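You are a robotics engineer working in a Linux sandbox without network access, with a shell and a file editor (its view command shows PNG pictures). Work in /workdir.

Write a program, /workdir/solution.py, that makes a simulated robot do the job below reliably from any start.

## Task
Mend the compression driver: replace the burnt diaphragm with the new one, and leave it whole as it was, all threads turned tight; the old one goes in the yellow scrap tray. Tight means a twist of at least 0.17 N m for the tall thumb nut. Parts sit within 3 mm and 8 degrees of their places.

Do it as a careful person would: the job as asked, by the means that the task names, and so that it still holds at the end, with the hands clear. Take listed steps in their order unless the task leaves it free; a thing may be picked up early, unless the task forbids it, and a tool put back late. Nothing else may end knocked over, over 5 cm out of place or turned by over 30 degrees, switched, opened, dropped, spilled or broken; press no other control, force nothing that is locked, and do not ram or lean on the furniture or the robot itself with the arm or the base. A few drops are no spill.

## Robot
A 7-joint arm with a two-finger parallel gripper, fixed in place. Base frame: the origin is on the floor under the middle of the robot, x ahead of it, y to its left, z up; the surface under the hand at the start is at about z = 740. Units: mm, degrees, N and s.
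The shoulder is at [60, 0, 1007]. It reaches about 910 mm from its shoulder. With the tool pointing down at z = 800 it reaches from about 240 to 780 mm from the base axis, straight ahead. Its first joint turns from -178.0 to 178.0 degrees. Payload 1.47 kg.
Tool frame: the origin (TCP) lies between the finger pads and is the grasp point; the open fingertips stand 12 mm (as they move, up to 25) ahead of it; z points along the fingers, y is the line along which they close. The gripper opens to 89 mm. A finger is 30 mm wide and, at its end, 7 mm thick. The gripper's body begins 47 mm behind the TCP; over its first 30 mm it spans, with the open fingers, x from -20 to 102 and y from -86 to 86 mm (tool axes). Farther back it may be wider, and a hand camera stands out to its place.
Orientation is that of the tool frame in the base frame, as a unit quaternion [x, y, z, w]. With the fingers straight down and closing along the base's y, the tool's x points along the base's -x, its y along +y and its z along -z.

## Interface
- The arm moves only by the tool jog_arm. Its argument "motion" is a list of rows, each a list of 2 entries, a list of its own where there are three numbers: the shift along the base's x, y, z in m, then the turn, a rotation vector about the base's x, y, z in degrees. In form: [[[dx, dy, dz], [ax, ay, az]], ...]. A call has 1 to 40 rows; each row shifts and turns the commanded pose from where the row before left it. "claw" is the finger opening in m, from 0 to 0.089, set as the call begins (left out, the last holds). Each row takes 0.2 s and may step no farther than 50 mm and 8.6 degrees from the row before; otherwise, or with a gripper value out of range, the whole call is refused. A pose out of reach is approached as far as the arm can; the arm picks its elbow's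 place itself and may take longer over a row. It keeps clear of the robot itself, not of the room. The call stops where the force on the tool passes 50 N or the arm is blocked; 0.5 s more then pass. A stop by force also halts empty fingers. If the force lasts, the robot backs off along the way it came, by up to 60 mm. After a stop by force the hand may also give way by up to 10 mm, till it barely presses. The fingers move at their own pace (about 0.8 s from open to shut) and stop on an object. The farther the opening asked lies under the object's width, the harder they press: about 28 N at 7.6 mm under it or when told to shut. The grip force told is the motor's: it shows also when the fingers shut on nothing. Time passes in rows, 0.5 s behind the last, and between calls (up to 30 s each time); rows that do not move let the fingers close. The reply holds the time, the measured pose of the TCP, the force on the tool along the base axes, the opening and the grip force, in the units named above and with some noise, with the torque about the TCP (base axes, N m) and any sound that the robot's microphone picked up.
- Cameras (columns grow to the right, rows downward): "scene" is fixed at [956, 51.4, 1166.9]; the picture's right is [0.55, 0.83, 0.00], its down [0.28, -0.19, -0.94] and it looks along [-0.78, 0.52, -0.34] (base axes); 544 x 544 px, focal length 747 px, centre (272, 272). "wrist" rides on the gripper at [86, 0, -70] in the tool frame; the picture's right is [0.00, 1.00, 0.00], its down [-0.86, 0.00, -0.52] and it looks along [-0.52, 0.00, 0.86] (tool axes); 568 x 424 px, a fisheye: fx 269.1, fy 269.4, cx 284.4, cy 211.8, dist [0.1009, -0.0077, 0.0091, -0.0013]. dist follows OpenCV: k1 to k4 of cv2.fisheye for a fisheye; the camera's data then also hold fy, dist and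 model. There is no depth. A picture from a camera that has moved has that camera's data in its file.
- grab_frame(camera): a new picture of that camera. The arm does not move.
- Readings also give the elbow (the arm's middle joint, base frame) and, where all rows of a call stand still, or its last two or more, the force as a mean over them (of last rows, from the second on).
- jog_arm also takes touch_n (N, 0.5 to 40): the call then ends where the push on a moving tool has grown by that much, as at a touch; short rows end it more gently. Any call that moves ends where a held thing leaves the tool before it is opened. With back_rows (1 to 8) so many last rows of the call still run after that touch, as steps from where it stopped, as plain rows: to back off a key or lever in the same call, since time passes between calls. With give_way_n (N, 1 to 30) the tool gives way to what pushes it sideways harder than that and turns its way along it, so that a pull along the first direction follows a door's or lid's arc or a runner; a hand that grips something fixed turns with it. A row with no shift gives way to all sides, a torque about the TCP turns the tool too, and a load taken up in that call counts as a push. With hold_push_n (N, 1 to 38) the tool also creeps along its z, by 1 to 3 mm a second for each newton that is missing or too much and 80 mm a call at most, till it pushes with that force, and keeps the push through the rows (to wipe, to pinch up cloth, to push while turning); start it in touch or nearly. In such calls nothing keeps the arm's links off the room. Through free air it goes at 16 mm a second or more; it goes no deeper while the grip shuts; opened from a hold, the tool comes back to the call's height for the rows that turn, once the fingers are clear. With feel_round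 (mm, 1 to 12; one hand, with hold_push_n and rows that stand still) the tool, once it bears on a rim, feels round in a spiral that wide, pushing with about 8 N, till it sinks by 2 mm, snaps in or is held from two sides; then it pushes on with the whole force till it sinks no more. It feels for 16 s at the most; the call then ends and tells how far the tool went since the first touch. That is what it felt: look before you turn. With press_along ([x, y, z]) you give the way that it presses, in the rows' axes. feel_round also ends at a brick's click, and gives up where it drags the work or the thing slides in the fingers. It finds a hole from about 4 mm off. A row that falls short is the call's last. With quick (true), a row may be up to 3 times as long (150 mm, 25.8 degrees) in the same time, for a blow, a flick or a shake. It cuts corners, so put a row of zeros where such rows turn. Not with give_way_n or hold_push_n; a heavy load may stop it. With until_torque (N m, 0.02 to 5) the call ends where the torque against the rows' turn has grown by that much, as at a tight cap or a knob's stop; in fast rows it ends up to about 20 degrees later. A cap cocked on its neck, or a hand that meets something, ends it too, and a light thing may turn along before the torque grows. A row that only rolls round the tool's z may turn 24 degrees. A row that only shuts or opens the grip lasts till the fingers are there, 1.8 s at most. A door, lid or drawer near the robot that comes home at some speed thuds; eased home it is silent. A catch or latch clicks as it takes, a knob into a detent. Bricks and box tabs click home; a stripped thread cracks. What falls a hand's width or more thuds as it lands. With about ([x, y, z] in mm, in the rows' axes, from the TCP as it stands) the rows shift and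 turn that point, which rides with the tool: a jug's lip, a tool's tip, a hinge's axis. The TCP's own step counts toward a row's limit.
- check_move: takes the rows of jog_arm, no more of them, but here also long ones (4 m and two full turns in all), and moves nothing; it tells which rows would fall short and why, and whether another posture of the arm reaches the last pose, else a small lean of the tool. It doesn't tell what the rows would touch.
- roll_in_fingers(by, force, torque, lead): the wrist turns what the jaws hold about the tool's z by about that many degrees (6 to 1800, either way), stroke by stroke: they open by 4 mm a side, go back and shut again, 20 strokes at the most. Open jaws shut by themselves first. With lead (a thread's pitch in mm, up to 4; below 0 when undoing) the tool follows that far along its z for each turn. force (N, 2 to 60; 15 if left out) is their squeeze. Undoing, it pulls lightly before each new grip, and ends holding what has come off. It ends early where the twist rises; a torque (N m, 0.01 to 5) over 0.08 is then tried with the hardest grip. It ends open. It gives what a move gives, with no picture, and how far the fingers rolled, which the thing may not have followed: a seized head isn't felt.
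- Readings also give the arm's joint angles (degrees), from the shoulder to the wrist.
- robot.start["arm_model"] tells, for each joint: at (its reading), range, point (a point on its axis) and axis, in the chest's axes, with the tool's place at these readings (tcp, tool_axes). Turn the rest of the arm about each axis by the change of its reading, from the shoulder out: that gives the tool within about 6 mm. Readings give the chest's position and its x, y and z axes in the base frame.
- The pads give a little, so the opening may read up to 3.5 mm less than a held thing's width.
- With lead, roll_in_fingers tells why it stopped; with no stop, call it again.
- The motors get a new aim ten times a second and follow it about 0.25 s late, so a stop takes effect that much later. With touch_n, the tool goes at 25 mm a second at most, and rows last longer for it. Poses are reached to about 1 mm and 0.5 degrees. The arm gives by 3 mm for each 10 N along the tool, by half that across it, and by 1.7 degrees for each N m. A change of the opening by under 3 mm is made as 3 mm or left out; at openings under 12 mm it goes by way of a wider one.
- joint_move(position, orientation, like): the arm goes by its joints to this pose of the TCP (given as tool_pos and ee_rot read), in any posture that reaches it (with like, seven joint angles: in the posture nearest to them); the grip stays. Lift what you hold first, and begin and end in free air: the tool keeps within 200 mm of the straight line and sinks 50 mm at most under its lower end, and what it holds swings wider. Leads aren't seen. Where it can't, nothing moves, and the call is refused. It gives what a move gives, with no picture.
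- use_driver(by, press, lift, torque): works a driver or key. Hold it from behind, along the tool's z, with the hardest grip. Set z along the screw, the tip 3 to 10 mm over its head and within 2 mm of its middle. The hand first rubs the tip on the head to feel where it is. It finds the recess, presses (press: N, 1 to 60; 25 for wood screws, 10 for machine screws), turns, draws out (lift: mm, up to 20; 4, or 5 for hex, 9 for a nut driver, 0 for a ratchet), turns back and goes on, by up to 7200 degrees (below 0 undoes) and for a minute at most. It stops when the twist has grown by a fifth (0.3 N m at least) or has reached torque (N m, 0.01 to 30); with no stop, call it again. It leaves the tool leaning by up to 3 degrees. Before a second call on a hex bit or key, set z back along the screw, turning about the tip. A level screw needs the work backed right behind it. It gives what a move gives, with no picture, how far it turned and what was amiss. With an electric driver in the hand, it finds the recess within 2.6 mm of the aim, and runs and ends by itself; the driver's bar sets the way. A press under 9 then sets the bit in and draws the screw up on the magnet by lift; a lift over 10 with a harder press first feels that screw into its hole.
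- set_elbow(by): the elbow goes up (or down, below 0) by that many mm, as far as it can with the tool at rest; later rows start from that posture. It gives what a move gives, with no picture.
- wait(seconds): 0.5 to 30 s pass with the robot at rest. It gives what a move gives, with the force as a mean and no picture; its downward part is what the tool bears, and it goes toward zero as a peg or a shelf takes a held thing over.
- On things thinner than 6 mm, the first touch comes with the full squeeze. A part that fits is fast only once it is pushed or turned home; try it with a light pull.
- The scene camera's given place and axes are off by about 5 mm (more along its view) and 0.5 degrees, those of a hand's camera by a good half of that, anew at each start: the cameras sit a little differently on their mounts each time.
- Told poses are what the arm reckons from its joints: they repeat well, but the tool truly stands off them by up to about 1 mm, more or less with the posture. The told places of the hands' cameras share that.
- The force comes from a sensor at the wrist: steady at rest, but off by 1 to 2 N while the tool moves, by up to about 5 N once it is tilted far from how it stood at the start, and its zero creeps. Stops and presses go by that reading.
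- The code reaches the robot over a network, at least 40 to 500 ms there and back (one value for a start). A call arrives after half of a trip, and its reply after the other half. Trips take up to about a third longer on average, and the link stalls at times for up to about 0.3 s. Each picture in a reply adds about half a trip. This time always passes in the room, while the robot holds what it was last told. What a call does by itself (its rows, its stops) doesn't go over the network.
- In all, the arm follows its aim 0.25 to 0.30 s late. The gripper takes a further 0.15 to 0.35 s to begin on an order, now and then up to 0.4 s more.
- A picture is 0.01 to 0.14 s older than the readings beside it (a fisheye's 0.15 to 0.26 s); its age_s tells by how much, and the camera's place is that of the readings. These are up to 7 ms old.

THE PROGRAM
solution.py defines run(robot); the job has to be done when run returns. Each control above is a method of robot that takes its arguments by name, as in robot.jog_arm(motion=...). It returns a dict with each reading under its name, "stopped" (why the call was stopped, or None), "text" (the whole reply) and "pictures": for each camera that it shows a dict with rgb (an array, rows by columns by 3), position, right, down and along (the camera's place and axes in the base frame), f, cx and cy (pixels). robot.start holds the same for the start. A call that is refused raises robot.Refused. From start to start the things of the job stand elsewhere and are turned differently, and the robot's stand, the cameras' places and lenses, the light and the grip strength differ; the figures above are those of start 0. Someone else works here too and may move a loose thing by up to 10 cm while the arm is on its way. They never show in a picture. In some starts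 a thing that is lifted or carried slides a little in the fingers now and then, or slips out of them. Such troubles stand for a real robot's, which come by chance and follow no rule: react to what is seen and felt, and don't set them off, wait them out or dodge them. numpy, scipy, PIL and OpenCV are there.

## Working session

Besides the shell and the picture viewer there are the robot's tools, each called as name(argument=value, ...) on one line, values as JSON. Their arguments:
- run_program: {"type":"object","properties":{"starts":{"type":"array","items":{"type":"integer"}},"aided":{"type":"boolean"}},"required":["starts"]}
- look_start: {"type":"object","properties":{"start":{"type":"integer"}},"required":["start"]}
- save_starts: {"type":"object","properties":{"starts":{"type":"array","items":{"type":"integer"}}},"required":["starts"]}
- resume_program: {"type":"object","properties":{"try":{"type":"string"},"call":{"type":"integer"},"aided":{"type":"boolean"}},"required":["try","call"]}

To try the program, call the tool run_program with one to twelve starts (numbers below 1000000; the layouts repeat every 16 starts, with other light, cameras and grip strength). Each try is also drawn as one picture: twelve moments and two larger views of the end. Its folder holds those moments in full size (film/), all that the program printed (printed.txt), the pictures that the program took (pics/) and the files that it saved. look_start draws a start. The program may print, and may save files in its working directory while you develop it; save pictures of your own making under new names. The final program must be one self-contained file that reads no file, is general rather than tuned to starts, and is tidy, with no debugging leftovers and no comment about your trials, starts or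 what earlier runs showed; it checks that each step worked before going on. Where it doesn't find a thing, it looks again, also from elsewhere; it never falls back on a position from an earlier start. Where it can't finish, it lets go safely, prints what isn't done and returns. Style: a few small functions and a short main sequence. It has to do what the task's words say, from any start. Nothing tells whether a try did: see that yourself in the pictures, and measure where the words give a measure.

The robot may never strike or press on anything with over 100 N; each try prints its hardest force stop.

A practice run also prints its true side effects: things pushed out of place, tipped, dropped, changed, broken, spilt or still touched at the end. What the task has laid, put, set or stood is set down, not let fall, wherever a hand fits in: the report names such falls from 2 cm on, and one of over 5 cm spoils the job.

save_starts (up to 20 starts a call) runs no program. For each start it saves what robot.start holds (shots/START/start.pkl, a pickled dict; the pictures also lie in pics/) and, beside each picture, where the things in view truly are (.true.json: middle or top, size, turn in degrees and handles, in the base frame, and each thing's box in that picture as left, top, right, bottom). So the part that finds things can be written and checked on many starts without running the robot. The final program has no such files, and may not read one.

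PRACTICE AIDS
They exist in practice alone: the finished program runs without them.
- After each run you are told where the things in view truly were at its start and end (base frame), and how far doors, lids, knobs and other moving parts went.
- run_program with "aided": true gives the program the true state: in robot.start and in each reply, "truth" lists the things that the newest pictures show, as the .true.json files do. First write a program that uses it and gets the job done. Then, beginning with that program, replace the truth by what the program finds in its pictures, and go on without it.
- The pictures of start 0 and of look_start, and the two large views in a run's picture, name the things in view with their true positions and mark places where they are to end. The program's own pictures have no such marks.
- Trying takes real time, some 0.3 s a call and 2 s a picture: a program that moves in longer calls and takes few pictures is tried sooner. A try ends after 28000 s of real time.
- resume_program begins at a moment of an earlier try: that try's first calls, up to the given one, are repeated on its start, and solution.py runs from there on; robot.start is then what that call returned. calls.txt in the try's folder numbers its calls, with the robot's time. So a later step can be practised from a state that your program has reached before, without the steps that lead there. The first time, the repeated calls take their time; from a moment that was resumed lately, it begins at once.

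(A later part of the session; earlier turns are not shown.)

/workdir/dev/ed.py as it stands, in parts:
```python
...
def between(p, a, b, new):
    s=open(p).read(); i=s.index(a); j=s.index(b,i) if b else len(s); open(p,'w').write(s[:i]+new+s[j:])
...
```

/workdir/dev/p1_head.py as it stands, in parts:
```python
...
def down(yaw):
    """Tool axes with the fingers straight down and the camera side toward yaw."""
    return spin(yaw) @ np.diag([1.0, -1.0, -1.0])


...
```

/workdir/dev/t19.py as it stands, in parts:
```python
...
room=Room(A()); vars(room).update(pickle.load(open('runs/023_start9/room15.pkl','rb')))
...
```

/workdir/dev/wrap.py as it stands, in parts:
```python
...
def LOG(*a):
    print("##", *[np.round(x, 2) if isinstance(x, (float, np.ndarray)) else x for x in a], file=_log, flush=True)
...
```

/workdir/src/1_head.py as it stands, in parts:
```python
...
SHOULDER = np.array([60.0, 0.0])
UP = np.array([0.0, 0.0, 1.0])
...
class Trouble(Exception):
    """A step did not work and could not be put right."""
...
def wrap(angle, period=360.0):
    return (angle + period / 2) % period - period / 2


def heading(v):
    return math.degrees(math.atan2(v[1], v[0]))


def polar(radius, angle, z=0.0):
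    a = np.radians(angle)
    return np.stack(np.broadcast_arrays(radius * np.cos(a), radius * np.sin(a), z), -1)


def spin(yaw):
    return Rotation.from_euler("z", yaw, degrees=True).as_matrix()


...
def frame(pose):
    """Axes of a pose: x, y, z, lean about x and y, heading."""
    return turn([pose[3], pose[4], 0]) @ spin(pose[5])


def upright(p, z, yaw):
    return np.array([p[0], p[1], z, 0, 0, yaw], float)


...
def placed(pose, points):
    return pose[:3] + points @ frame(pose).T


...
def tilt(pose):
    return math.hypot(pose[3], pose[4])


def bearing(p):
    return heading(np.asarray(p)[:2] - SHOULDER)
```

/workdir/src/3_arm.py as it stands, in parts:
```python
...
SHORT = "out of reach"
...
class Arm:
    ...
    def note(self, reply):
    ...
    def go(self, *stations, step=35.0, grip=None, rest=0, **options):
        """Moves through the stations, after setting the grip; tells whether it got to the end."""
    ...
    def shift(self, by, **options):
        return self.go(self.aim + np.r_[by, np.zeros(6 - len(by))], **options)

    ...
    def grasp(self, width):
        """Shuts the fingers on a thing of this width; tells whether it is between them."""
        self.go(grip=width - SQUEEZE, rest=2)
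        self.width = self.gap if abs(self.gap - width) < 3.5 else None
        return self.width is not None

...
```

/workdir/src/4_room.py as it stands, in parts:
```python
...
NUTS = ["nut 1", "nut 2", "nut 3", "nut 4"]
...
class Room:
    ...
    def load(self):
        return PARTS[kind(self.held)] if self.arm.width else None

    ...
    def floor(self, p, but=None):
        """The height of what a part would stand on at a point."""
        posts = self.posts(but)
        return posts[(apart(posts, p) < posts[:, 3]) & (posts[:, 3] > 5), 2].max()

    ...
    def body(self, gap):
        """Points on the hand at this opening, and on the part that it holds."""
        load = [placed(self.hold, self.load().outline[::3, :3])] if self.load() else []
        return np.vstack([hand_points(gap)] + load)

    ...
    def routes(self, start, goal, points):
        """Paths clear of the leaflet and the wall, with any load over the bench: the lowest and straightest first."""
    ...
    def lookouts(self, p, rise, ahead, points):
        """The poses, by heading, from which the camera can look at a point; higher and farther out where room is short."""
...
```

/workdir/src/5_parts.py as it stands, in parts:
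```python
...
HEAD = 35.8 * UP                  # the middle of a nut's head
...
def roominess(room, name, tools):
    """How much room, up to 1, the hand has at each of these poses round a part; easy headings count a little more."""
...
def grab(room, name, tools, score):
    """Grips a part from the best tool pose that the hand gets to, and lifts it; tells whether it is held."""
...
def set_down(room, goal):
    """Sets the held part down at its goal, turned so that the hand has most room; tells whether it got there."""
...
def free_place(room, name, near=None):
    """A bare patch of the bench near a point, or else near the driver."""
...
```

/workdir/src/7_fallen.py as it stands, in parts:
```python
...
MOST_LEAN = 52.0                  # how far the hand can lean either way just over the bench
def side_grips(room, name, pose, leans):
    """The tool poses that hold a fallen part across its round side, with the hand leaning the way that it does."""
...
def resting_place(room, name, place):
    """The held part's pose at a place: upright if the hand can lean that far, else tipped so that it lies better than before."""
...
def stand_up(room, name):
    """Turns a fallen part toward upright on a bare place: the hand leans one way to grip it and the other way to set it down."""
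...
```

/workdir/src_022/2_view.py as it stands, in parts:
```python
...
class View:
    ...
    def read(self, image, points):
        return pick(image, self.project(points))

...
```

```bash
cd /workdir; ls runs | tail -30; for d in runs/022*; do echo $d $(grep -c " set_" $d/log.txt) $(grep -c " join" $d/log.txt); done; grep -h -B2 -A1 " join" runs/022*/log.txt | cut -c1-260 | head -80
```

```text
014_start10
015_start10
016_start10
017_start10
018_start10
019_start0
019_start1
019_start2
019_start3
020_start3
021_start4
021_start5
021_start6
021_start8
022_start112
022_start113
022_start114
022_start115
022_start116
022_start117
022_start118
022_start119
023_start11
023_start12
023_start2
023_start9
024_start11
024_start12
024_start2
024_start9
runs/022_start112 15 5
runs/022_start113 10 3
runs/022_start114 46 23
runs/022_start115 24 15
runs/022_start116 10 0
runs/022_start117 12 3
runs/022_start118 14 8
runs/022_start119 31 10
25 45.2 set_ [0.0, 0.0, 0.0] 0 {'by': 300} -> [345.6, 512.0, 884.7] 172.7 F [-0.6, 0.0, -0.3] M [0.0, -0.09, 0.01] g 69.9 0.1 j 31.0 -100.9  ['out of reach, approached as far as the arm can: row 1']
26 46.3 jog_ [0.0, 0.0, 20.0] 0  -> [345.4, 511.8, 904.4] 172.8 F [-0.6, 0.4, 0.0] M [-0.05, -0.09, 0.01] g 69.9 0.0 j 31.7 -101.4  
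27 47.8 join [0.0, 0.0, 0.0] 0 {'position': [346.4026424441051, 511.61067877361535, 905.0], 'orientation': [0.06456270077991826, 0.99791365241087, -0.0, -0.0], 'like': [60.759643398098696, 0, 0, 93.2, 0, 62.7, np.float64(-111.83686659692142)]} -> [346.5, 511.8
28 49.0 jog_ [0.0, 0.0, -20.0] 0  -> [345.9, 511.6, 884.8] 172.7 F [-0.2, -0.1, 0.1] M [0.01, -0.04, 0.01] g 69.9 0.1 j 2.7 -111.0  
--
82 201.2 set_ [0.0, 0.0, 0.0] 0 {'by': 300} -> [-53.0, 404.1, 828.9] 110.1 F [-0.8, -0.6, -0.4] M [0.09, -0.13, 0.01] g 35.7 0.0 j 31.1 -2.1  ['out of reach, approached as far as the arm can: row 1']
83 202.2 jog_ [0.0, 0.0, 20.0] 0  -> [-53.6, 404.1, 849.9] 110.1 F [-0.3, -0.5, -0.2] M [0.08, -0.05, 0.01] g 35.7 0.0 j 31.6 -3.9  
84 203.8 join [0.0, 0.0, 0.0] 0 {'position': [-52.025451465115744, 404.4468658315608, 849.3999999999711], 'orientation': [0.573589869023022, 0.8191426384663405, 2.552896020538257e-07, -6.994802338744123e-07], 'like': [105.4818986536802, 0, 0, 137.1, 0, 42.0, n
85 204.8 jog_ [0.0, 0.0, -20.0] 0  -> [-52.2, 403.8, 829.6] 110.2 F [0.3, 0.1, -0.5] M [-0.01, 0.05, 0.0] g 36.0 0.1 j 31.4 -2.2  
--
87 211.6 set_ [0.0, 0.0, 0.0] 0 {'by': 300} -> [-32.3, 418.9, 829.3] -144.4 F [-0.3, -0.3, -0.1] M [0.05, -0.05, 0.01] g 69.6 0.0 j 37.6 -108.7  ['out of reach, approached as far as the arm can: row 1']
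88 212.6 jog_ [0.0, 0.0, 20.0] 0  -> [-32.7, 418.9, 849.8] -144.4 F [0.1, -0.4, -0.5] M [0.07, 0.02, 0.0] g 69.6 0.1 j 38.4 -111.0  
89 214.2 join [0.0, 0.0, 0.0] 0 {'position': [-32.728572542537634, 419.4409912034942, 849.7155991407404], 'orientation': [-0.30570530441654153, 0.9521261822109449, -0.0, -0.0], 'like': [102.46624010247844, 0, 0, 135.2, 0, 42.3, np.float64(-113.1349633630371)]}
90 215.3 jog_ [0.0, 0.0, -20.0] 0  -> [-32.8, 419.5, 829.4] -144.3 F [0.0, -0.7, 0.1] M [0.1, -0.01, 0.01] g 69.6 0.1 j 6.6 -112.5  
--
380 959.2 set_ [0.0, 0.0, 0.0] 0 {'by': 300} -> [24.6, 471.1, 828.7] -152.1 F [-0.2, -2.0, -0.8] M [0.31, -0.03, 0.01] g 69.9 0.0 j 42.0 -102.0  ['out of reach, approached as far as the arm can: row 1']
381 960.2 jog_ [0.0, 0.0, 20.0] 0  -> [24.7, 470.6, 848.6] -152.1 F [-0.2, -2.1, -1.0] M [0.31, -0.05, 0.02] g 69.9 0.2 j 43.6 -104.0  
382 962.0 join [0.0, 0.0, 0.0] 0 {'position': [24.537461162823416, 470.2315839456369, 848.7821269291587], 'orientation': [-0.2348733835197379, 0.9720259737856752, -0.0, -0.0], 'like': [94.31280024222737, 0, 0, 125.7, 0, 45.2, np.float64(-112.85551832979455)]} 
383 963.0 jog_ [0.0, 0.0, -20.0] 0  -> [24.9, 469.9, 828.4] -153.0 F [-0.1, -2.0, -0.4] M [0.31, -0.02, 0.02] g 69.9 0.0 j 4.1 -111.9  
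--
520 1357.4 set_ [0.0, 0.0, 0.0] 0 {'by': 300} -> [121.1, 369.2, 831.6] -162.9 F [-0.4, -3.3, -0.8] M [0.51, -0.05, 0.01] g 70.5 0.1 j -42.0 -111.6  ['out of reach, approached as far as the arm can: row 1']
521 1358.5 jog_ [0.0, 0.0, 20.0] 0  -> [121.5, 369.1, 851.4] -162.9 F [-0.4, -3.4, -1.1] M [0.53, -0.04, 0.0] g 70.5 0.0 j -40.7 -109.4  
522 1360.3 join [0.0, 0.0, 0.0] 0 {'position': [120.74752031016588, 370.73547592654717, 851.7009779168133], 'orientation': [-0.1491664984842981, 0.988812093236088, -0.0, -0.0], 'like': [80.69439240121655, 0, 0, 146.2, 0, 41.6, np.float64(-116.46286165193264)]}
523 1361.3 jog_ [0.0, 0.0, -20.0] 0  -> [120.9, 370.5, 831.5] -163.0 F [-0.4, -3.4, -1.2] M [0.51, -0.05, 0.01] g 70.5 0.0 j 1.2 -116.1  
--
25 44.6 set_ [0.0, 0.0, 0.0] 0 {'by': 300} -> [173.0, 518.0, 884.7] -170.5 F [0.0, 0.4, 0.0] M [-0.06, -0.01, 0.0] g 70.0 0.0 j 30.6 -103.8  ['out of reach, approached as far as the arm can: row 1']
26 45.7 jog_ [0.0, 0.0, 20.0] 0  -> [173.3, 517.7, 904.9] -170.5 F [-0.3, 0.1, -0.2] M [-0.02, -0.06, 0.01] g 70.0 0.0 j 31.2 -104.7  
27 47.2 join [0.0, 0.0, 0.0] 0 {'position': [173.86555620975233, 517.8887312691982, 905.0], 'orientation': [-0.08394840563067424, 0.9964701025078815, -0.0, -0.0], 'like': [77.59996476817982, 0, 0, 108.6, 0, 57.1, np.float64(-112.03114886111193)]} -> [173.9, 51
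28 48.3 jog_ [0.0, 0.0, -20.0] 0  -> [173.6, 518.1, 885.8] -170.5 F [-0.3, 0.3, 0.0] M [-0.04, -0.06, 0.0] g 70.0 0.1 j 2.5 -111.3  
--
44 82.7 set_ [0.0, 0.0, 0.0] 0 {'by': 300} -> [81.5, 521.3, 877.8] -25.1 F [-0.1, 0.2, 0.0] M [-0.03, -0.03, 0.01] g 70.3 0.1 j -36.8 102.9  ['out of reach, approached as far as the arm can: row 1']
45 83.8 jog_ [0.0, 0.0, 20.0] 0  -> [81.6, 521.8, 897.2] -25.1 F [0.1, 0.4, -0.5] M [-0.05, 0.0, 0.01] g 70.3 0.1 j -37.1 103.9  
46 85.5 join [0.0, 0.0, 0.0] 0 {'position': [82.43922701681079, 522.2294094094555, 898.3000000000001], 'orientation': [0.9762273895330023, -0.21674889601928748, 0.0, 0.0], 'like': [87.53962027720667, 0, 0, 111.1, 0, 55.6, np.float64(112.57592316159324)]} -> [8
47 86.6 jog_ [0.0, 0.0, -20.0] 0  -> [82.1, 522.6, 878.3] -25.1 F [0.3, 0.3, 0.0] M [-0.05, 0.04, 0.01] g 70.3 0.0 j 1.5 113.2  
--
93 227.9 set_ [0.0, 0.0, 0.0] 0 {'by': 300} -> [136.6, 486.1, 878.7] -31.5 F [-0.1, 0.1, 0.0] M [-0.02, -0.03, 0.0] g 70.0 0.1 j -39.2 104.8  ['out of reach, approached as far as the arm can: row 1']
94 229.1 jog_ [0.0, 0.0, 20.0] 0  -> [136.8, 486.9, 898.6] -32.0 F [-0.1, 0.2, 0.1] M [-0.04, -0.03, 0.0] g 70.0 0.0 j -39.5 106.6  
95 230.9 join [0.0, 0.0, 0.0] 0 {'position': [136.58147556149768, 485.1807260900239, 898.3000000000001], 'orientation': [0.9619538062674852, -0.27321214213042844, 0.0, 0.0], 'like': [81.03036997183789, 0, 0, 118.1, 0, 53.6, np.float64(112.74136557301787)]} -> 
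96 232.0 jog_ [0.0, 0.0, -20.0] 0  -> [136.7, 485.0, 878.6] -31.8 F [0.2, 0.3, -0.2] M [-0.06, 0.01, 0.01] g 70.0 0.0 j 1.4 113.0  
--
32 61.0 set_ [0.0, 0.0, 0.0] 0 {'by': 300} -> [-41.0, 390.8, 808.6] -171.1 F [0.1, 0.1, -0.4] M [-0.01, 0.01, 0.0] g 70.0 0.0 j 41.4 -79.8  ['out of reach, approached as far as the arm can: row 1']
33 62.0 jog_ [0.0, 0.0, 20.0] 0  -> [-41.0, 390.1, 828.3] -171.1 F [-0.3, -0.6, -0.4] M [0.09, -0.04, 0.0] g 70.0 0.0 j 42.3 -83.3  
34 63.7 join [0.0, 0.0, 0.0] 0 {'position': [-40.40572562761721, 390.4736982928719, 828.2000181787058], 'orientation': [-0.07517760086814752, 0.9971701601671149, -0.0, -0.0], 'like': [104.4205258288897, 0, 0, 141.6, 0, 37.6, np.float64(-84.20232795899706)]} ->
35 64.8 jog_ [0.0, 0.0, -20.0] 0  -> [-41.3, 390.4, 808.3] -171.1 F [0.2, -0.2, 0.0] M [0.04, 0.02, -0.01] g 70.0 0.0 j 41.7 -79.7  
--
38 67.6 set_ [0.0, 0.0, 0.0] 0 {'by': 300} -> [-41.1, 390.3, 808.5] -171.1 F [0.0, -0.3, -0.3] M [0.05, -0.01, -0.01] g 70.0 0.1 j 41.8 -79.8  ['out of reach, approached as far as the arm can: row 1']
39 68.6 jog_ [0.0, 0.0, 20.0] 0  -> [-41.3, 390.3, 828.3] -171.1 F [-0.1, -0.1, 0.0] M [0.04, -0.01, -0.01] g 70.0 0.1 j 42.8 -83.3  
40 70.4 join [0.0, 0.0, 0.0] 0 {'position': [-40.40572562761721, 390.4736982928719, 828.2000181787058], 'orientation': [-0.07517760086814752, 0.9971701601671149, -0.0, -0.0], 'like': [104.4205258288897, 0, 0, 141.6, 0, 37.5, np.float64(-84.20232795899706)]} ->
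41 71.4 jog_ [0.0, 0.0, -20.0] 0  -> [-40.8, 390.0, 807.7] -171.2 F [-0.3, 0.2, -0.1] M [-0.03, -0.03, 0.0] g 70.0 0.1 j 42.1 -79.7  
--
43 76.4 set_ [0.0, 0.0, 0.0] 0 {'by': 300} -> [-71.9, 336.5, 818.6] 88.5 F [-0.2, 0.0, -0.1] M [0.01, -0.03, 0.0] g 70.0 0.0 j 47.7 16.2  ['out of reach, approached as far as the arm can: row 1']
44 77.7 jog_ [0.0, 0.0, 20.0] 0  -> [-71.7, 336.2, 838.4] 88.5 F [-0.2, -0.1, -0.1] M [0.01, -0.03, 0.0] g 70.0 0.1 j 34.9 16.3  
45 79.3 join [0.0, 0.0, 0.0] 0 {'position': [-71.26829639939906, 335.99024889438437, 838.2000181787058], 'orientation': [0.7155534296760744, 0.6985580070966242, 0.0, 0.0], 'like': [111.34012976875145, 0, 0, 149.3, 0, 39.0, np.float64(22.717275980864713)]} -> [
46 80.4 jog_ [0.0, 0.0, -20.0] 0  -> [-71.0, 336.1, 818.3] 88.5 F [-0.4, 0.1, 0.1] M [-0.01, -0.07, -0.02] g 70.0 0.0 j 1.7 22.8  
--
65 118.7 set_ [0.0, 0.0, 0.0] 0 {'by': 300} -> [224.7, 515.8, 888.7] -42.2 F [-0.3, 0.0, 0.1] M [0.01, -0.06, -0.01] g 70.0 0.1 j -42.5 101.6  ['out of reach, approached as far as the arm can: row 1']
66 119.7 jog_ [0.0, 0.0, 20.0] 0  -> [224.8, 515.9, 909.1] -42.2 F [-0.1, -0.1, 0.1] M [0.04, -0.01, 0.0] g 70.0 0.0 j -43.1 102.6  
67 121.5 join [0.0, 0.0, 0.0] 0 {'position': [223.7886614228121, 514.4152902043177, 909.1], 'orientation': [0.9330985474889691, -0.35962077341829973, 0.0, 0.0], 'like': [72.33864285109523, 0, 0, 105.1, 0, 59.7, np.float64(114.49245935756173)]} -> [223.7, 514.3
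68 122.6 jog_ [0.0, 0.0, -20.0] 0  -> [224.0, 514.9, 888.9] -41.9 F [0.0, -0.2, 0.2] M [0.02, 0.0, 0.0] g 70.0 0.0 j 1.3 114.6  
--
102 233.2 set_ [0.0, 0.0, 0.0] 0 {'by': 300} -> [-103.3, 355.3, 829.6] 115.2 F [-0.3, -0.2, 0.3] M [0.04, -0.04, 0.0] g 36.0 0.0 j 96.8 11.9  ['out of reach, approached as far as the arm can: row 1']
103 235.1 jog_ [0.0, 0.0, 150.0] 0  -> [-102.8, 355.4, 979.8] 115.1 F [-0.2, -0.1, 0.5] M [0.01, -0.03, -0.02] g 36.0 0.1 j 125.4 21.0  
104 238.8 join [0.0, 0.0, 0.0] 0 {'position': [-103.18685610654464, 354.93129773027096, 979.5999999999832], 'orientation': [0.5373040083357578, 0.8433886426944601, 5.694112680508149e-07, 1.5280273671143776e-08], 'like': [114.69156516653042, 0, 0, 129.9, 0, 69.
105 240.6 jog_ [0.0, 0.0, -150.0] 0  -> [-103.6, 354.9, 829.5] 115.1 F [0.1, -0.3, 0.4] M [0.05, 0.02, 0.0] g 36.0 0.0 j 6.2 -0.4  
--
123 287.2 set_ [0.0, 0.0, 0.0] 0 {'by': 300} -> [364.1, 458.2, 888.0] 171.1 F [-0.4, -0.3, 0.2] M [0.04, -0.06, 0.0] g 69.6 0.0 j 32.2 -104.8  ['out of reach, approached as far as the arm can: row 1']
124 288.3 jog_ [0.0, 0.0, 20.0] 0  -> [364.5, 458.2, 908.4] 170.9 F [-0.3, 0.0, 0.3] M [0.0, -0.07, -0.01] g 70.0 0.0 j 32.8 -105.5  
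125 289.8 join [0.0, 0.0, 0.0] 0 {'position': [364.7397811829485, 457.98088050864084, 909.1], 'orientation': [0.08046927696009759, 0.9967570894984992, -0.0, -0.0], 'like': [56.36026625631501, 0, 0, 102.7, 0, 59.9, np.float64(-114.40865316143461)]} -> [364.4, 4
126 290.9 jog_ [0.0, 0.0, -20.0] 0  -> [364.1, 457.6, 889.6] 170.9 F [-0.1, -0.4, 0.2] M [0.05, -0.01, -0.01] g 70.0 0.0 j 2.4 -113.9  
--
159 403.1 set_ [0.0, 0.0, 0.0] 0 {'by': 300} -> [-47.7, 356.3, 828.9] 110.0 F [0.6, -0.2, -0.2] M [0.05, 0.08, 0.0] g 35.6 0.0 j 40.5 -8.3  ['out of reach, approached as far as the arm can: row 1']
160 404.1 jog_ [0.0, 0.0, 20.0] 0  -> [-47.6, 355.6, 849.9] 110.0 F [-0.1, 0.0, 0.4] M [0.0, -0.02, 0.0] g 35.6 0.0 j 39.6 -10.7  
161 405.8 join [0.0, 0.0, 0.0] 0 {'position': [-47.84448837109451, 355.93151538154274, 849.3999999999912], 'orientation': [0.5735931775042595, 0.8191403217522616, 2.573368616690562e-07, 3.194245435283011e-07], 'like': [106.85640149725194, 0, 0, 146.7, 0, 41.5,
162 406.8 jog_ [0.0, 0.0, -20.0] 0  -> [-47.9, 355.6, 829.5] 110.0 F [-0.1, -0.3, -0.1] M [0.03, -0.03, -0.01] g 35.6 0.0 j 3.5 -3.3  
--
257 704.3 set_ [0.0, 0.0, 0.0] 0 {'by': 300} -> [147.6, 390.1, 851.8] -129.7 F [0.0, -0.4, 0.6] M [0.07, 0.01, 0.0] g 12.8 0.1 j 49.8 -156.8  ['out of reach, approached as far as the arm can: row 1']
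258 705.3 jog_ [0.0, 0.0, 20.0] 0  -> [147.1, 390.2, 872.6] -129.7 F [-0.3, -0.4, 0.3] M [0.06, -0.04, 0.0] g 12.8 0.0 j 48.7 -159.4  
259 707.2 join [0.0, 0.0, 0.0] 0 {'position': [147.6, 390.6, 871.9], 'orientation': [-0.4250741819176814, 0.9051579638482402, 3.593413136010202e-19, 0.00100017454570255], 'like': [77.35941396506675, 0, 0, 139.8, 0, 45.8, np.float64(-152.95133090266992)]} -> [1
260 708.2 jog_ [0.0, 0.0, -20.0] 0  -> [148.1, 390.5, 851.7] -129.7 F [0.0, -0.5, 0.5] M [0.07, 0.0, 0.0] g 12.8 0.1 j 3.6 -153.1  
--
```

```bash
cd /workdir && cat > dev/t20.py <<'EOF'
import glob,re,math
import numpy as np
rows=[]
for f in sorted(glob.glob('runs/02[234]*/log.txt')):
    L=open(f).read().split('\n')
    for i,l in enumerate(L):
        m=re.match(r'(\d+) ([\d.]+) (set_|join).*-> \[([-\d.]+), ([-\d.]+), ([-\d.]+)\] ([-\d.]+) F.* j ([-\d.]+) ([-\d.]+)',l)
        if m:
            x,y,z,h,j3,j7=map(float,m.groups()[3:])
            b=math.degrees(math.atan2(y,x-60)); off=(j7-(b-h)+180)%360-180
            rows.append((f[5:-8],int(m[1]),m[3],round(math.hypot(x-60,y)),round(z),j3,round(off)))
S=[r for r in rows if r[2]=='set_']
print(len(S),np.histogram([abs(r[5]) for r in S],[0,10,20,30,40,50,60,70,80,90,120,180])[0])
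for k,r in enumerate(rows):
    if r[2]=='set_' and abs(r[5])>50: print(r, rows[k+1][2:] if k+1<len(rows) else '')
EOF
python3 dev/t20.py; cat dev/fk.py | head -50
```

```text
264 [ 14  33  46 107  42  12   0   0   7   2   1]
('022_start114', 102, 'set_', 391, 830, 96.8, 12) ('join', 391, 980, 3.4, -1)
('022_start114', 110, 'set_', 407, 839, 87.5, 8) ('set_', 407, 839, 88.0, 7)
('022_start114', 115, 'set_', 407, 839, 88.0, 7) ('set_', 542, 878, 12.6, 3)
('022_start114', 541, 'set_', 436, 828, 50.2, 9) ('set_', 436, 828, 50.5, 9)
('022_start114', 546, 'set_', 436, 828, 50.5, 9) ('set_', 406, 838, 50.9, 0)
('022_start114', 550, 'set_', 406, 838, 50.9, 0) ('join', 407, 859, 1.9, 0)
('022_start114', 577, 'set_', 333, 815, -57.7, 17) ('set_', 327, 812, -59.2, 20)
('022_start114', 586, 'set_', 327, 812, -59.2, 20) ('set_', 325, 815, -58.9, 22)
('022_start114', 594, 'set_', 325, 815, -58.9, 22) ('set_', 325, 812, -58.4, 21)
('022_start114', 603, 'set_', 325, 812, -58.4, 21) ('set_', 436, 820, -50.2, -10)
('022_start114', 621, 'set_', 436, 820, -50.2, -10) ('join', 436, 840, 1.2, 0)
('022_start114', 726, 'set_', 399, 829, 90.2, 7) ('join', 400, 980, 4.1, -1)
('023_start2', 108, 'set_', 408, 838, 86.9, 9) ('set_', 407, 838, 88.1, 8)
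('023_start2', 113, 'set_', 407, 838, 88.1, 8) ('set_', 541, 878, 42.4, 13)
('024_start11', 561, 'set_', 347, 826, 87.3, -120) ('join', 349, 980, 73.6, 125)
('024_start11', 567, 'set_', 349, 830, 145.0, 164) ('join', 349, 980, -1.0, 0)
('024_start2', 127, 'set_', 407, 838, 87.9, 8) ('set_', 406, 838, 89.9, 8)
('024_start2', 132, 'set_', 406, 838, 89.9, 8) ('set_', 541, 878, 27.1, 8)
('024_start2', 235, 'set_', 440, 828, 55.6, 12) ('join', 440, 849, 4.5, 0)
('024_start2', 250, 'set_', 441, 838, 52.6, 8) ('set_', 613, 888, 11.4, 4)
('024_start2', 501, 'set_', 404, 809, 58.9, -21) ('join', 405, 829, 32.9, -2)
('024_start9', 287, 'set_', 462, 808, 53.1, 145) ('join', 462, 829, 9.1, 29)
exec(open('/workdir/dev/lib.py').read())
am=pickle.load(open('/workdir/shots/0/start.pkl','rb'))['arm_model']
def fk(q):
    P=np.array(am['point']+[am['tcp']],float); Ax=np.array(am['axis'],float); Rm=np.array(am['tool_axes'],float).T
    for k in range(7):
        T=turn(Ax[k]/np.linalg.norm(Ax[k])*(q[k]-am['at'][k])); P[k+1:]=P[k]+(P[k+1:]-P[k])@T.T; Ax[k+1:]=Ax[k+1:]@T.T; Rm=T@Rm
    return P+[0,0,1007],Rm
def ik(pose,j3,q0):
    def c(x):
        P,Rm=fk(np.r_[x[:2],j3,x[2:]]); return np.r_[P[-1]-pose[:3],200*Rotation.from_matrix(Rm@(frame(pose)*[1,-1,-1]).T).as_rotvec()]
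    r=least_squares(c,np.r_[q0[:2],q0[3:]]); return np.r_[r.x[:2],j3,r.x[2:]],r.cost
if __name__=='__main__':
  for r in (300,350,400,450,500,600,680):
    pose=upright(SHOULDER+polar(r,80)[:2],830,80); q0,_=ik(pose,0,np.array([80,0,0,110,0,70,0.])); q=q0; out=[]
    for j3 in range(10,131,10):
        q,c=ik(pose,j3,q)
        if c>1: break
        if j3 in (30,60,90,120):
            D=np.array([fk(q+(q0-q)*s)[0][-1]-pose[:3] for s in np.linspace(0,1,11)]); P=fk(q)[0]
            out.append('j3 %d: j2 %.0f j7 %.0f dev %.0f sink %.0f elbow side %.0f z %.0f'%(j3,q[1],q[6],np.linalg.norm(D,axis=1).max(),-D[:,2].min(),(P[3,:2]-SHOULDER)@polar(1,170)[:2],P[3,2]))
    print(r,q0.round(),'elbow z %.0f'%fk(q0)[0][3,2],'\n    '+'\n    '.join(out))
```

```bash
cd /workdir && cat dev/ed.py; cat dev/t18.py; cat dev/t19.py; cat dev/lib.py; cat dev/lg.sh
```

```text
def sub(p, a, b):
    s=open(p).read(); assert s.count(a)==1, (p, a, s.count(a)); open(p,'w').write(s.replace(a,b))
def between(p, a, b, new):
    s=open(p).read(); i=s.index(a); j=s.index(b,i) if b else len(s); open(p,'w').write(s[:i]+new+s[j:])
H,V,A,R,P,N,F,M=['/workdir/src/'+n for n in ('1_head.py','2_view.py','3_arm.py','4_room.py','5_parts.py','6_nuts.py','7_fallen.py','9_main.py')]
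exec(open('/workdir/dev/lib.py').read())
import re,ast
class A: width=None
ims=[]
for a in sys.argv[1:]:
    run,rm,name,ns=a.split(':'); run=run.replace('_','_start'); name={'c':'cover','b':'burnt diaphragm','n':'new diaphragm'}.get(name,'nut '+name); ns=[int(x) for x in ns.split(',')]
    room=Room(A()); vars(room).update(pickle.load(open('/workdir/runs/%s/room%02d.pkl'%(run,int(rm)),'rb')))
    V=[pk('/workdir/runs/%s/v%03d.pkl'%(run,n),room.mount) for n in ns]
    for v in V: room.prepare(v)
    line=[l for l in open('/workdir/runs/%s/log.txt'%run) if l.startswith('%d picture'%ns[-1])][0]
    T=[t for t in ast.literal_eval(line.split(' picture ')[1]) if t[0][:4]=={'c':'driv','b':'burn'}.get(name[0],'new ' if name[1]=='e' else 'tall')]
    look=np.mean([v.tool_pos for v in V],0); t=min(T,key=lambda t:apart(np.array(t[1]),look)); tr=np.array(t[1])
    S=sightings(room,name,V,tr); print(a,t[1:],[(p[:3]-tr).round().tolist() for p in S[:3]])
    t0=time.process_time(); p,s=examine(room,name,V,S[0],0); print('   ',p,'tilt %.0f share %.2f'%(tilt(p),s),'%.1fs'%(time.process_time()-t0))
    for v in V[:2]:
        P=match_edges(v,edges(PARTS[kind(name)]),p,2)[0]; ims.append(crop(v,np.c_[P,np.zeros((len(P),4))],p,1,130))
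sheet_of(ims,6)
exec(open('/workdir/dev/lib.py').read())
class A: width=None; aim=upright([300,400],900,50); gap=55.
room=Room(A()); vars(room).update(pickle.load(open('runs/023_start9/room15.pkl','rb')))
for name,pose in [("new diaphragm",lying(np.array([380,360,756.]),0,179,0*UP)),("new diaphragm",lying(np.array([380,360,760.]),40,50,0*UP)),("nut 3",lying(np.array([380,360,746.]),0,179)),("nut 3",lying(np.array([380,360,752.]),100))]:
    room.places[name]=pose; A.width=None; half=min(tilt(pose)/2,62 if name not in NUTS else 52)
    for leans in ([half,half-8,min(half+8,62)],[0]):
        tools=side_grips(room,name,pose,leans); score=roominess(room,name,tools)-abs(np.hypot(tools[:,3],tools[:,4])-leans[0])/100
        tool=tools[score.argmax()]; room.held,room.hold=name,carried(pose,tool,ORIGIN); A.width=A.gap=PARTS[kind(name)].width
        t=time.process_time(); g=resting_place(room,name,np.array([380,360,740.])); T=placings(room.hold,g)
        print(name,'%.0f'%tilt(pose),tool,'%.2f'%score.max(),'low %.1f'%(placed(tool,hand_points(A.gap+11))[:,2].min()-740),'hold %.0f'%tilt(room.hold),'\n   ->',g.pose,'tilt %.0f'%tilt(g.pose),T[0],roominess(room,name,T),'part low %.1f'%(placed(g.pose,PARTS[kind(name)].outline[:,:3])[:,2].min()-740),'%.1fs'%(time.process_time()-t))
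    del room.places[name]
import sys,glob,time,pickle
sys.path.insert(0,'/workdir/dev')
for f in sorted(glob.glob('/workdir/src/*.py')): exec(open(f).read())
from truths import *
np.set_printoptions(precision=2,suppress=True,linewidth=220)
def LOG(*a): print('##',*a)
def pk(f,mount=np.zeros(6),wood=None):
    r,st=pickle.load(open(f,'rb')); v=View(r['pictures']['wrist'],np.array(st['tool_pos']),Rotation.from_quat(st['ee_rot']).as_matrix(),st['finger_gap'],mount)
    if wood is not None: v.paint(wood)
    return v
def crop(v,model,pose,sc=3,half=100,dots=True,gamma=.75):
    eye=(v.origin-pose[:3])@frame(pose); m=model[np.sum(model[:,3:6]*(eye-model[:,:3]),1)*model[:,6]>=0]
    uv=v.project(placed(pose,m[:,:3])); c=(uv.min(0)+uv.max(0))/2
    M=np.array([[sc,0,sc*(half-c[0])],[0,sc,sc*(half-c[1])]]); im=cv2.warpAffine((255*(v.rgb/255)**gamma).astype(np.uint8),M,(int(2*half*sc),int(2*half*sc)),flags=cv2.INTER_CUBIC)
    if dots:
        for q in uv@M[:,:2].T+M[:,2]: cv2.circle(im,(int(q[0]*16),int(q[1]*16)),10,(0,255,0),-1,shift=4)
    return im
def sheet_of(ims,cols,out='/workdir/pics/a.png'):
    ims=list(ims)
    while len(ims)%cols: ims.append(0*ims[0])
    cv2.imwrite(out,np.vstack([np.hstack(ims[i:i+cols]) for i in range(0,len(ims),cols)])[...,::-1])
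def fit_dims(sets,make,dims,spread,reaches=(5,3,2,2),dspread=2.):
    """sets: list of (views,pose); make(dims)->model with a fixed number of rows"""
    names=list(dims); n=len(names); x0=np.r_[[dims[k] for k in names],np.concatenate([p for _,p in sets])]; sp=np.r_[[dspread]*n,np.tile(spread,len(sets))]; x=x0.copy()
    for reach in reaches:
        mod=make(dict(zip(names,x))); M=[]
        for i,(V,_) in enumerate(sets):
            for v in V:
                P,N,T,W=match_edges(v,mod,x[n+6*i:][:6],reach); idx=np.linalg.norm(P[:,None]-mod[None,:,:3],axis=2).argmin(1); M.append((i,v,idx,N,T,W))
        w=np.concatenate([m[5] for m in M])
        def miss(x):
            mod=make(dict(zip(names,x)))
            return np.concatenate([np.sum((v.project(placed(x[n+6*i:][:6],mod[idx,:3]))-T)*N,1) for i,v,idx,N,T,W in M])
        def cost(x):
            m=miss(x); return np.r_[np.sqrt(w)*m/(1+(m*5/reach)**2)**.4,(x-x0)/sp]
        x=least_squares(cost,x,method='lm',x_scale=np.minimum(sp,1),max_nfev=12*len(x)).x
    d=dict(zip(names,np.round(x[:n],2).tolist())); print(d,'mad %.2f'%np.median(abs(miss(x))))
    return d,x[n:].reshape(-1,6)
def rimn(middle,radius,half=0,n=32):
    o=polar(1,np.linspace(0,360,n,endpoint=False)); return np.c_[middle+radius*o,o,np.full(n,half)]
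#!/bin/bash
# short log: only notes, stops, grips
grep -E "^##|stopped|Error|Trouble|line |sound|went" /workdir/runs/$1/log.txt | sed -E "s/ jog_ / /; s/stopped in row/ST/; s/: the force on the tool changed by.*//; s/ j [-0-9.]+ [-0-9.]+//; s/  +/ /g" | cut -c1-${2:-210}
```

```bash
cd /workdir && cat > /tmp/e.py <<'EOF'
exec(open('/workdir/dev/ed.py').read())
between(A,'    def straighten(self):','    def grasp(self','''    def raise_elbow(self):
        """Brings the elbow back up into the arm's plane, from which moves and turns let it wander."""
        if abs(self.joints[2]) > 30:
            self.note(self.robot.set_elbow(by=300))

    def is_twisted(self):
        """Whether the wrist's range of turn is no longer centred on the arm."""
        return abs(wrap(bearing(self.aim) - self.aim[5] - self.joints[6])) > 25

    def untwist(self):
        """Takes up the plain posture by a joint move, which may swing wide."""
        way = bearing(self.aim)
        plain = upright(SHOULDER + polar(380, way)[:2], self.aim[2], way)
        quaternion = Rotation.from_matrix(frame(plain) * [1, -1, -1]).as_quat()
        with suppress(self.robot.Refused):
            self.note(self.robot.joint_move(position=plain[:3].tolist(), orientation=quaternion.tolist(), like=[way, 0, 0, 110, 0, 70, 0]))
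            self.aim = plain

''')
between(R,'    def travel(self','    def lookouts(self','''    def follow(self, goal, grip=None):
        """Goes by the first route that the arm can take; tells whether there is one."""
        arm = self.arm
        route = next(filter(arm.reaches, self.routes(arm.aim, goal, self.body(max(arm.gap, grip or 0)))), None)
        if route and not arm.go(*route, grip=grip) and arm.stopped != SHORT:
            raise Trouble("the hand met something on its way")
        return route is not None and not arm.stopped

    def straighten(self):
        """Puts the arm's posture right, if need be high over the bench and away from the wall."""
        arm = self.arm
        arm.raise_elbow()
        if arm.is_twisted():
            high = np.r_[SHOULDER + polar(380, bearing(arm.aim))[:2], self.level + 360, arm.aim[3:]]
            if not self.follow(high):
                arm.shift((high[2] - arm.aim[2]) * UP, touch_n=10)
            if arm.pos[2] > self.level + 300:
                arm.untwist()

    def travel(self, goal, grip=None):
        """Goes over and round all that is in the way to the goal; tells whether the arm reaches it."""
        for attempt in range(2):
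            if attempt or not (self.load() or tilt(self.arm.aim) > 3):
                self.straighten()
            if self.follow(goal, grip):
                if not self.load():
                    self.arm.raise_elbow()
                return True
        return False

''')
between(F,'def side_grips(','def resting_place(','''def side_grips(room, name, pose, leans, rolls=(0,)):
    """The tool poses that hold a fallen part across its round side, with the hand leaning the way that it does and rolled round it."""
    pivot, tools = placed(pose, HEAD if name in NUTS else 4.5 * UP), []
    pivot[2] = max(pivot[2], room.floor(pivot, but=name) + 12)
    for way, lean, roll in product(range(0, 360, 30) if tilt(pose) > 160 else [heading(frame(pose)[:, 2])], leans, rolls):
        slant = spin(way)[:2, :2] @ [roll, lean]
        position = placed(np.r_[pivot, slant, way], np.array([-6 * np.sign(lean), 0, 20]))
        tools += [np.r_[position, slant, bearing(pivot) + wrap(yaw - bearing(pivot))] for yaw in (way, way + 180)]
    return np.array(tools)


''')
between(F,'def stand_up(',None,'''def stand_up(room, name):
    """Turns a fallen part toward upright on a bare place; tells whether it could be gripped.

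    The hand leans one way to grip it and the other way to set it down. Where room is short, the part is only moved.
    """
    pose = room.places[name]
    place, half = free_place(room, name, pose).pose, min(tilt(pose) / 2, 62 if name not in NUTS else MOST_LEAN)
    for leans, rolls, least in (([half, half - 8, min(half + 8, 62)], [0], 0.3), ([0, 20, -20], [0, 12, -12], -1)):
        tools = side_grips(room, name, pose, leans, rolls)
        score = roominess(room, name, tools) - abs(np.hypot(tools[:, 3], tools[:, 4]) - leans[0]) / 100
        LOG("stand_up", pose, score.max())
        if score.max() > least and grab(room, name, tools, score):
            set_down(room, resting_place(room, name, place))
            return True
    return False
''')
EOF
python3 /tmp/e.py; python3 dev/t19.py; grep -n "stand_up\|locate nut" runs/024_start12/log.txt | head -20 | cut -c1-250
```

```text
new diaphragm 179 [372.66 347.15 766.89  53.69 -31.    60.  ] 0.99 low 4.5 hold 118 
   -> [380.   360.   777.58   1.14 -66.49  61.45] tilt 66 [395.97 360.16 786.68  -0.89  51.99   0.  ] [0.97] part low 12.5 0.4s
new diaphragm 179 [380.08 360.   772.2    0.     0.    60.  ] 0.99 low 12.7 hold 179 
   -> [380.   360.   752.21  -0.   179.     0.  ] tilt 179 [380.08 360.   768.41   0.    -0.    60.  ] [0.99] part low 2.0 2.6s
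new diaphragm 50 [384.95 364.15 783.55 -16.07  19.15  40.  ] 0.99 low 19.5 hold 25 
   -> [380.   360.   748.22   0.     0.    -0.  ] tilt 0 [369.36 351.07 768.31  16.07 -19.15  40.  ] [0.99] part low 8.9 3.2s
new diaphragm 50 [382.64 362.22 782.89   0.     0.    40.  ] 0.99 low 23.4 hold 50 
   -> [380.  360.  750.3   0.    0.   -0. ] tilt 0 [368.26 350.15 767.65  32.14 -38.3   40.  ] [0.99] part low 11.0 3.2s
nut 3 179 [373.97 349.55 769.24  45.03 -26.    60.  ] 0.99 low 2.5 hold 128 
   -> [380.   360.   761.78  65.75 -75.35 101.79] tilt 100 [369.34 350.42 771.3  -18.73  21.47  40.  ] [0.99] part low 2.2 0.4s
nut 3 179 [380.  360.  772.2   0.    0.   60. ] 0.99 low 7.9 hold 179 
   -> [380.   360.   784.11   0.   179.    -0.  ] tilt 179 [380.62 360.   774.52   0.    -0.    60.  ] [0.99] part low 2.0 2.5s
nut 3 78 [379.1  365.08 772.43 -30.53  -5.38 -80.  ] 0.83 low 3.9 hold 47 
   -> [380. 360. 742.   0.   0. 120.] tilt 0 [394.49 372.16 787.09 -30.21  36.    40.  ] [0.99] part low 2.0 2.1s
nut 3 78 [380.  360.  772.2   0.    0.  100. ] 0.97 low 7.9 hold 78 
   -> [380.   360.   748.   -50.14  59.75 -60.  ] tilt 78 [406.83 382.51 775.64  -0.    -0.    40.  ] [0.99] part low 1.9 0.4s
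60:## locate nut 1 last [211.7  563.47 798.1 ] fit [211.82 563.47 798.55   0.     0.     0.  ] 0.77
124:## locate nut 1 last [-152.    404.86  748.11] fit [-152.18  404.66  748.09   -0.      0.    119.9 ] 0.79
136:## locate nut 2 last [274.53 583.57 798.1 ] fit [274.58 583.49 798.33  -0.    -0.    -0.  ] 0.77
184:## locate nut 2 last [-97.57 404.31 748.01] fit [-97.1  403.84 748.25  -0.     0.   114.91] 0.74
192:## locate nut 4 last [191.6  626.31 798.1 ] fit [191.81 626.18 797.53   0.     0.     0.  ] 0.75
275:## locate nut 4 last [-152.13  459.72  748.6 ] fit [-152.21  459.39  747.7    -0.      0.     30.13] 0.76
284:## locate nut 3 last [254.44 646.4  798.1 ] fit [254.27 646.33 798.26   0.     0.    -0.  ] 0.75
344:## locate nut 3 last [254.3  604.94 825.6 ] fit [256.08 604.22 821.78  -2.99  -4.34  45.18] 0.11
354:## locate nut 3 last [254.3  604.94 825.6 ] fit [309.11 715.01 783.64  -0.   179.    -0.  ] 0.68
359:## stand_up [309.11 715.01 783.64  -0.   179.    -0.  ] -0.31
360:## stand_up [309.11 715.01 783.64  -0.   179.    -0.  ] -0.8
584:## locate nut 3 last [309.11 715.01 783.64] fit [309.11 715.01 783.64  -0.   179.    -0.  ] 0
585:## locate nut 3 last [309.11 715.01 783.64] fit [309.19 715.21 783.06  -0.   179.    -0.  ] 0.7
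590:## stand_up [309.19 715.21 783.06  -0.   179.    -0.  ] -0.29
591:## stand_up [309.19 715.21 783.06  -0.   179.    -0.  ] -0.84
807:## locate nut 3 last [309.19 715.21 783.06] fit [309.19 715.21 783.06  -0.   179.    -0.  ] 0
808:## locate nut 3 last [309.19 715.21 783.06] fit [309.29 715.33 782.8   -0.   179.    -0.  ] 0.62
813:## stand_up [309.29 715.33 782.8   -0.   179.    -0.  ] -0.32
814:## stand_up [309.29 715.33 782.8   -0.   179.    -0.  ] -0.82
1038:## locate nut 3 last [309.29 715.33 782.8 ] fit [309.29 715.33 782.8   -0.   179.    -0.  ] 0
```

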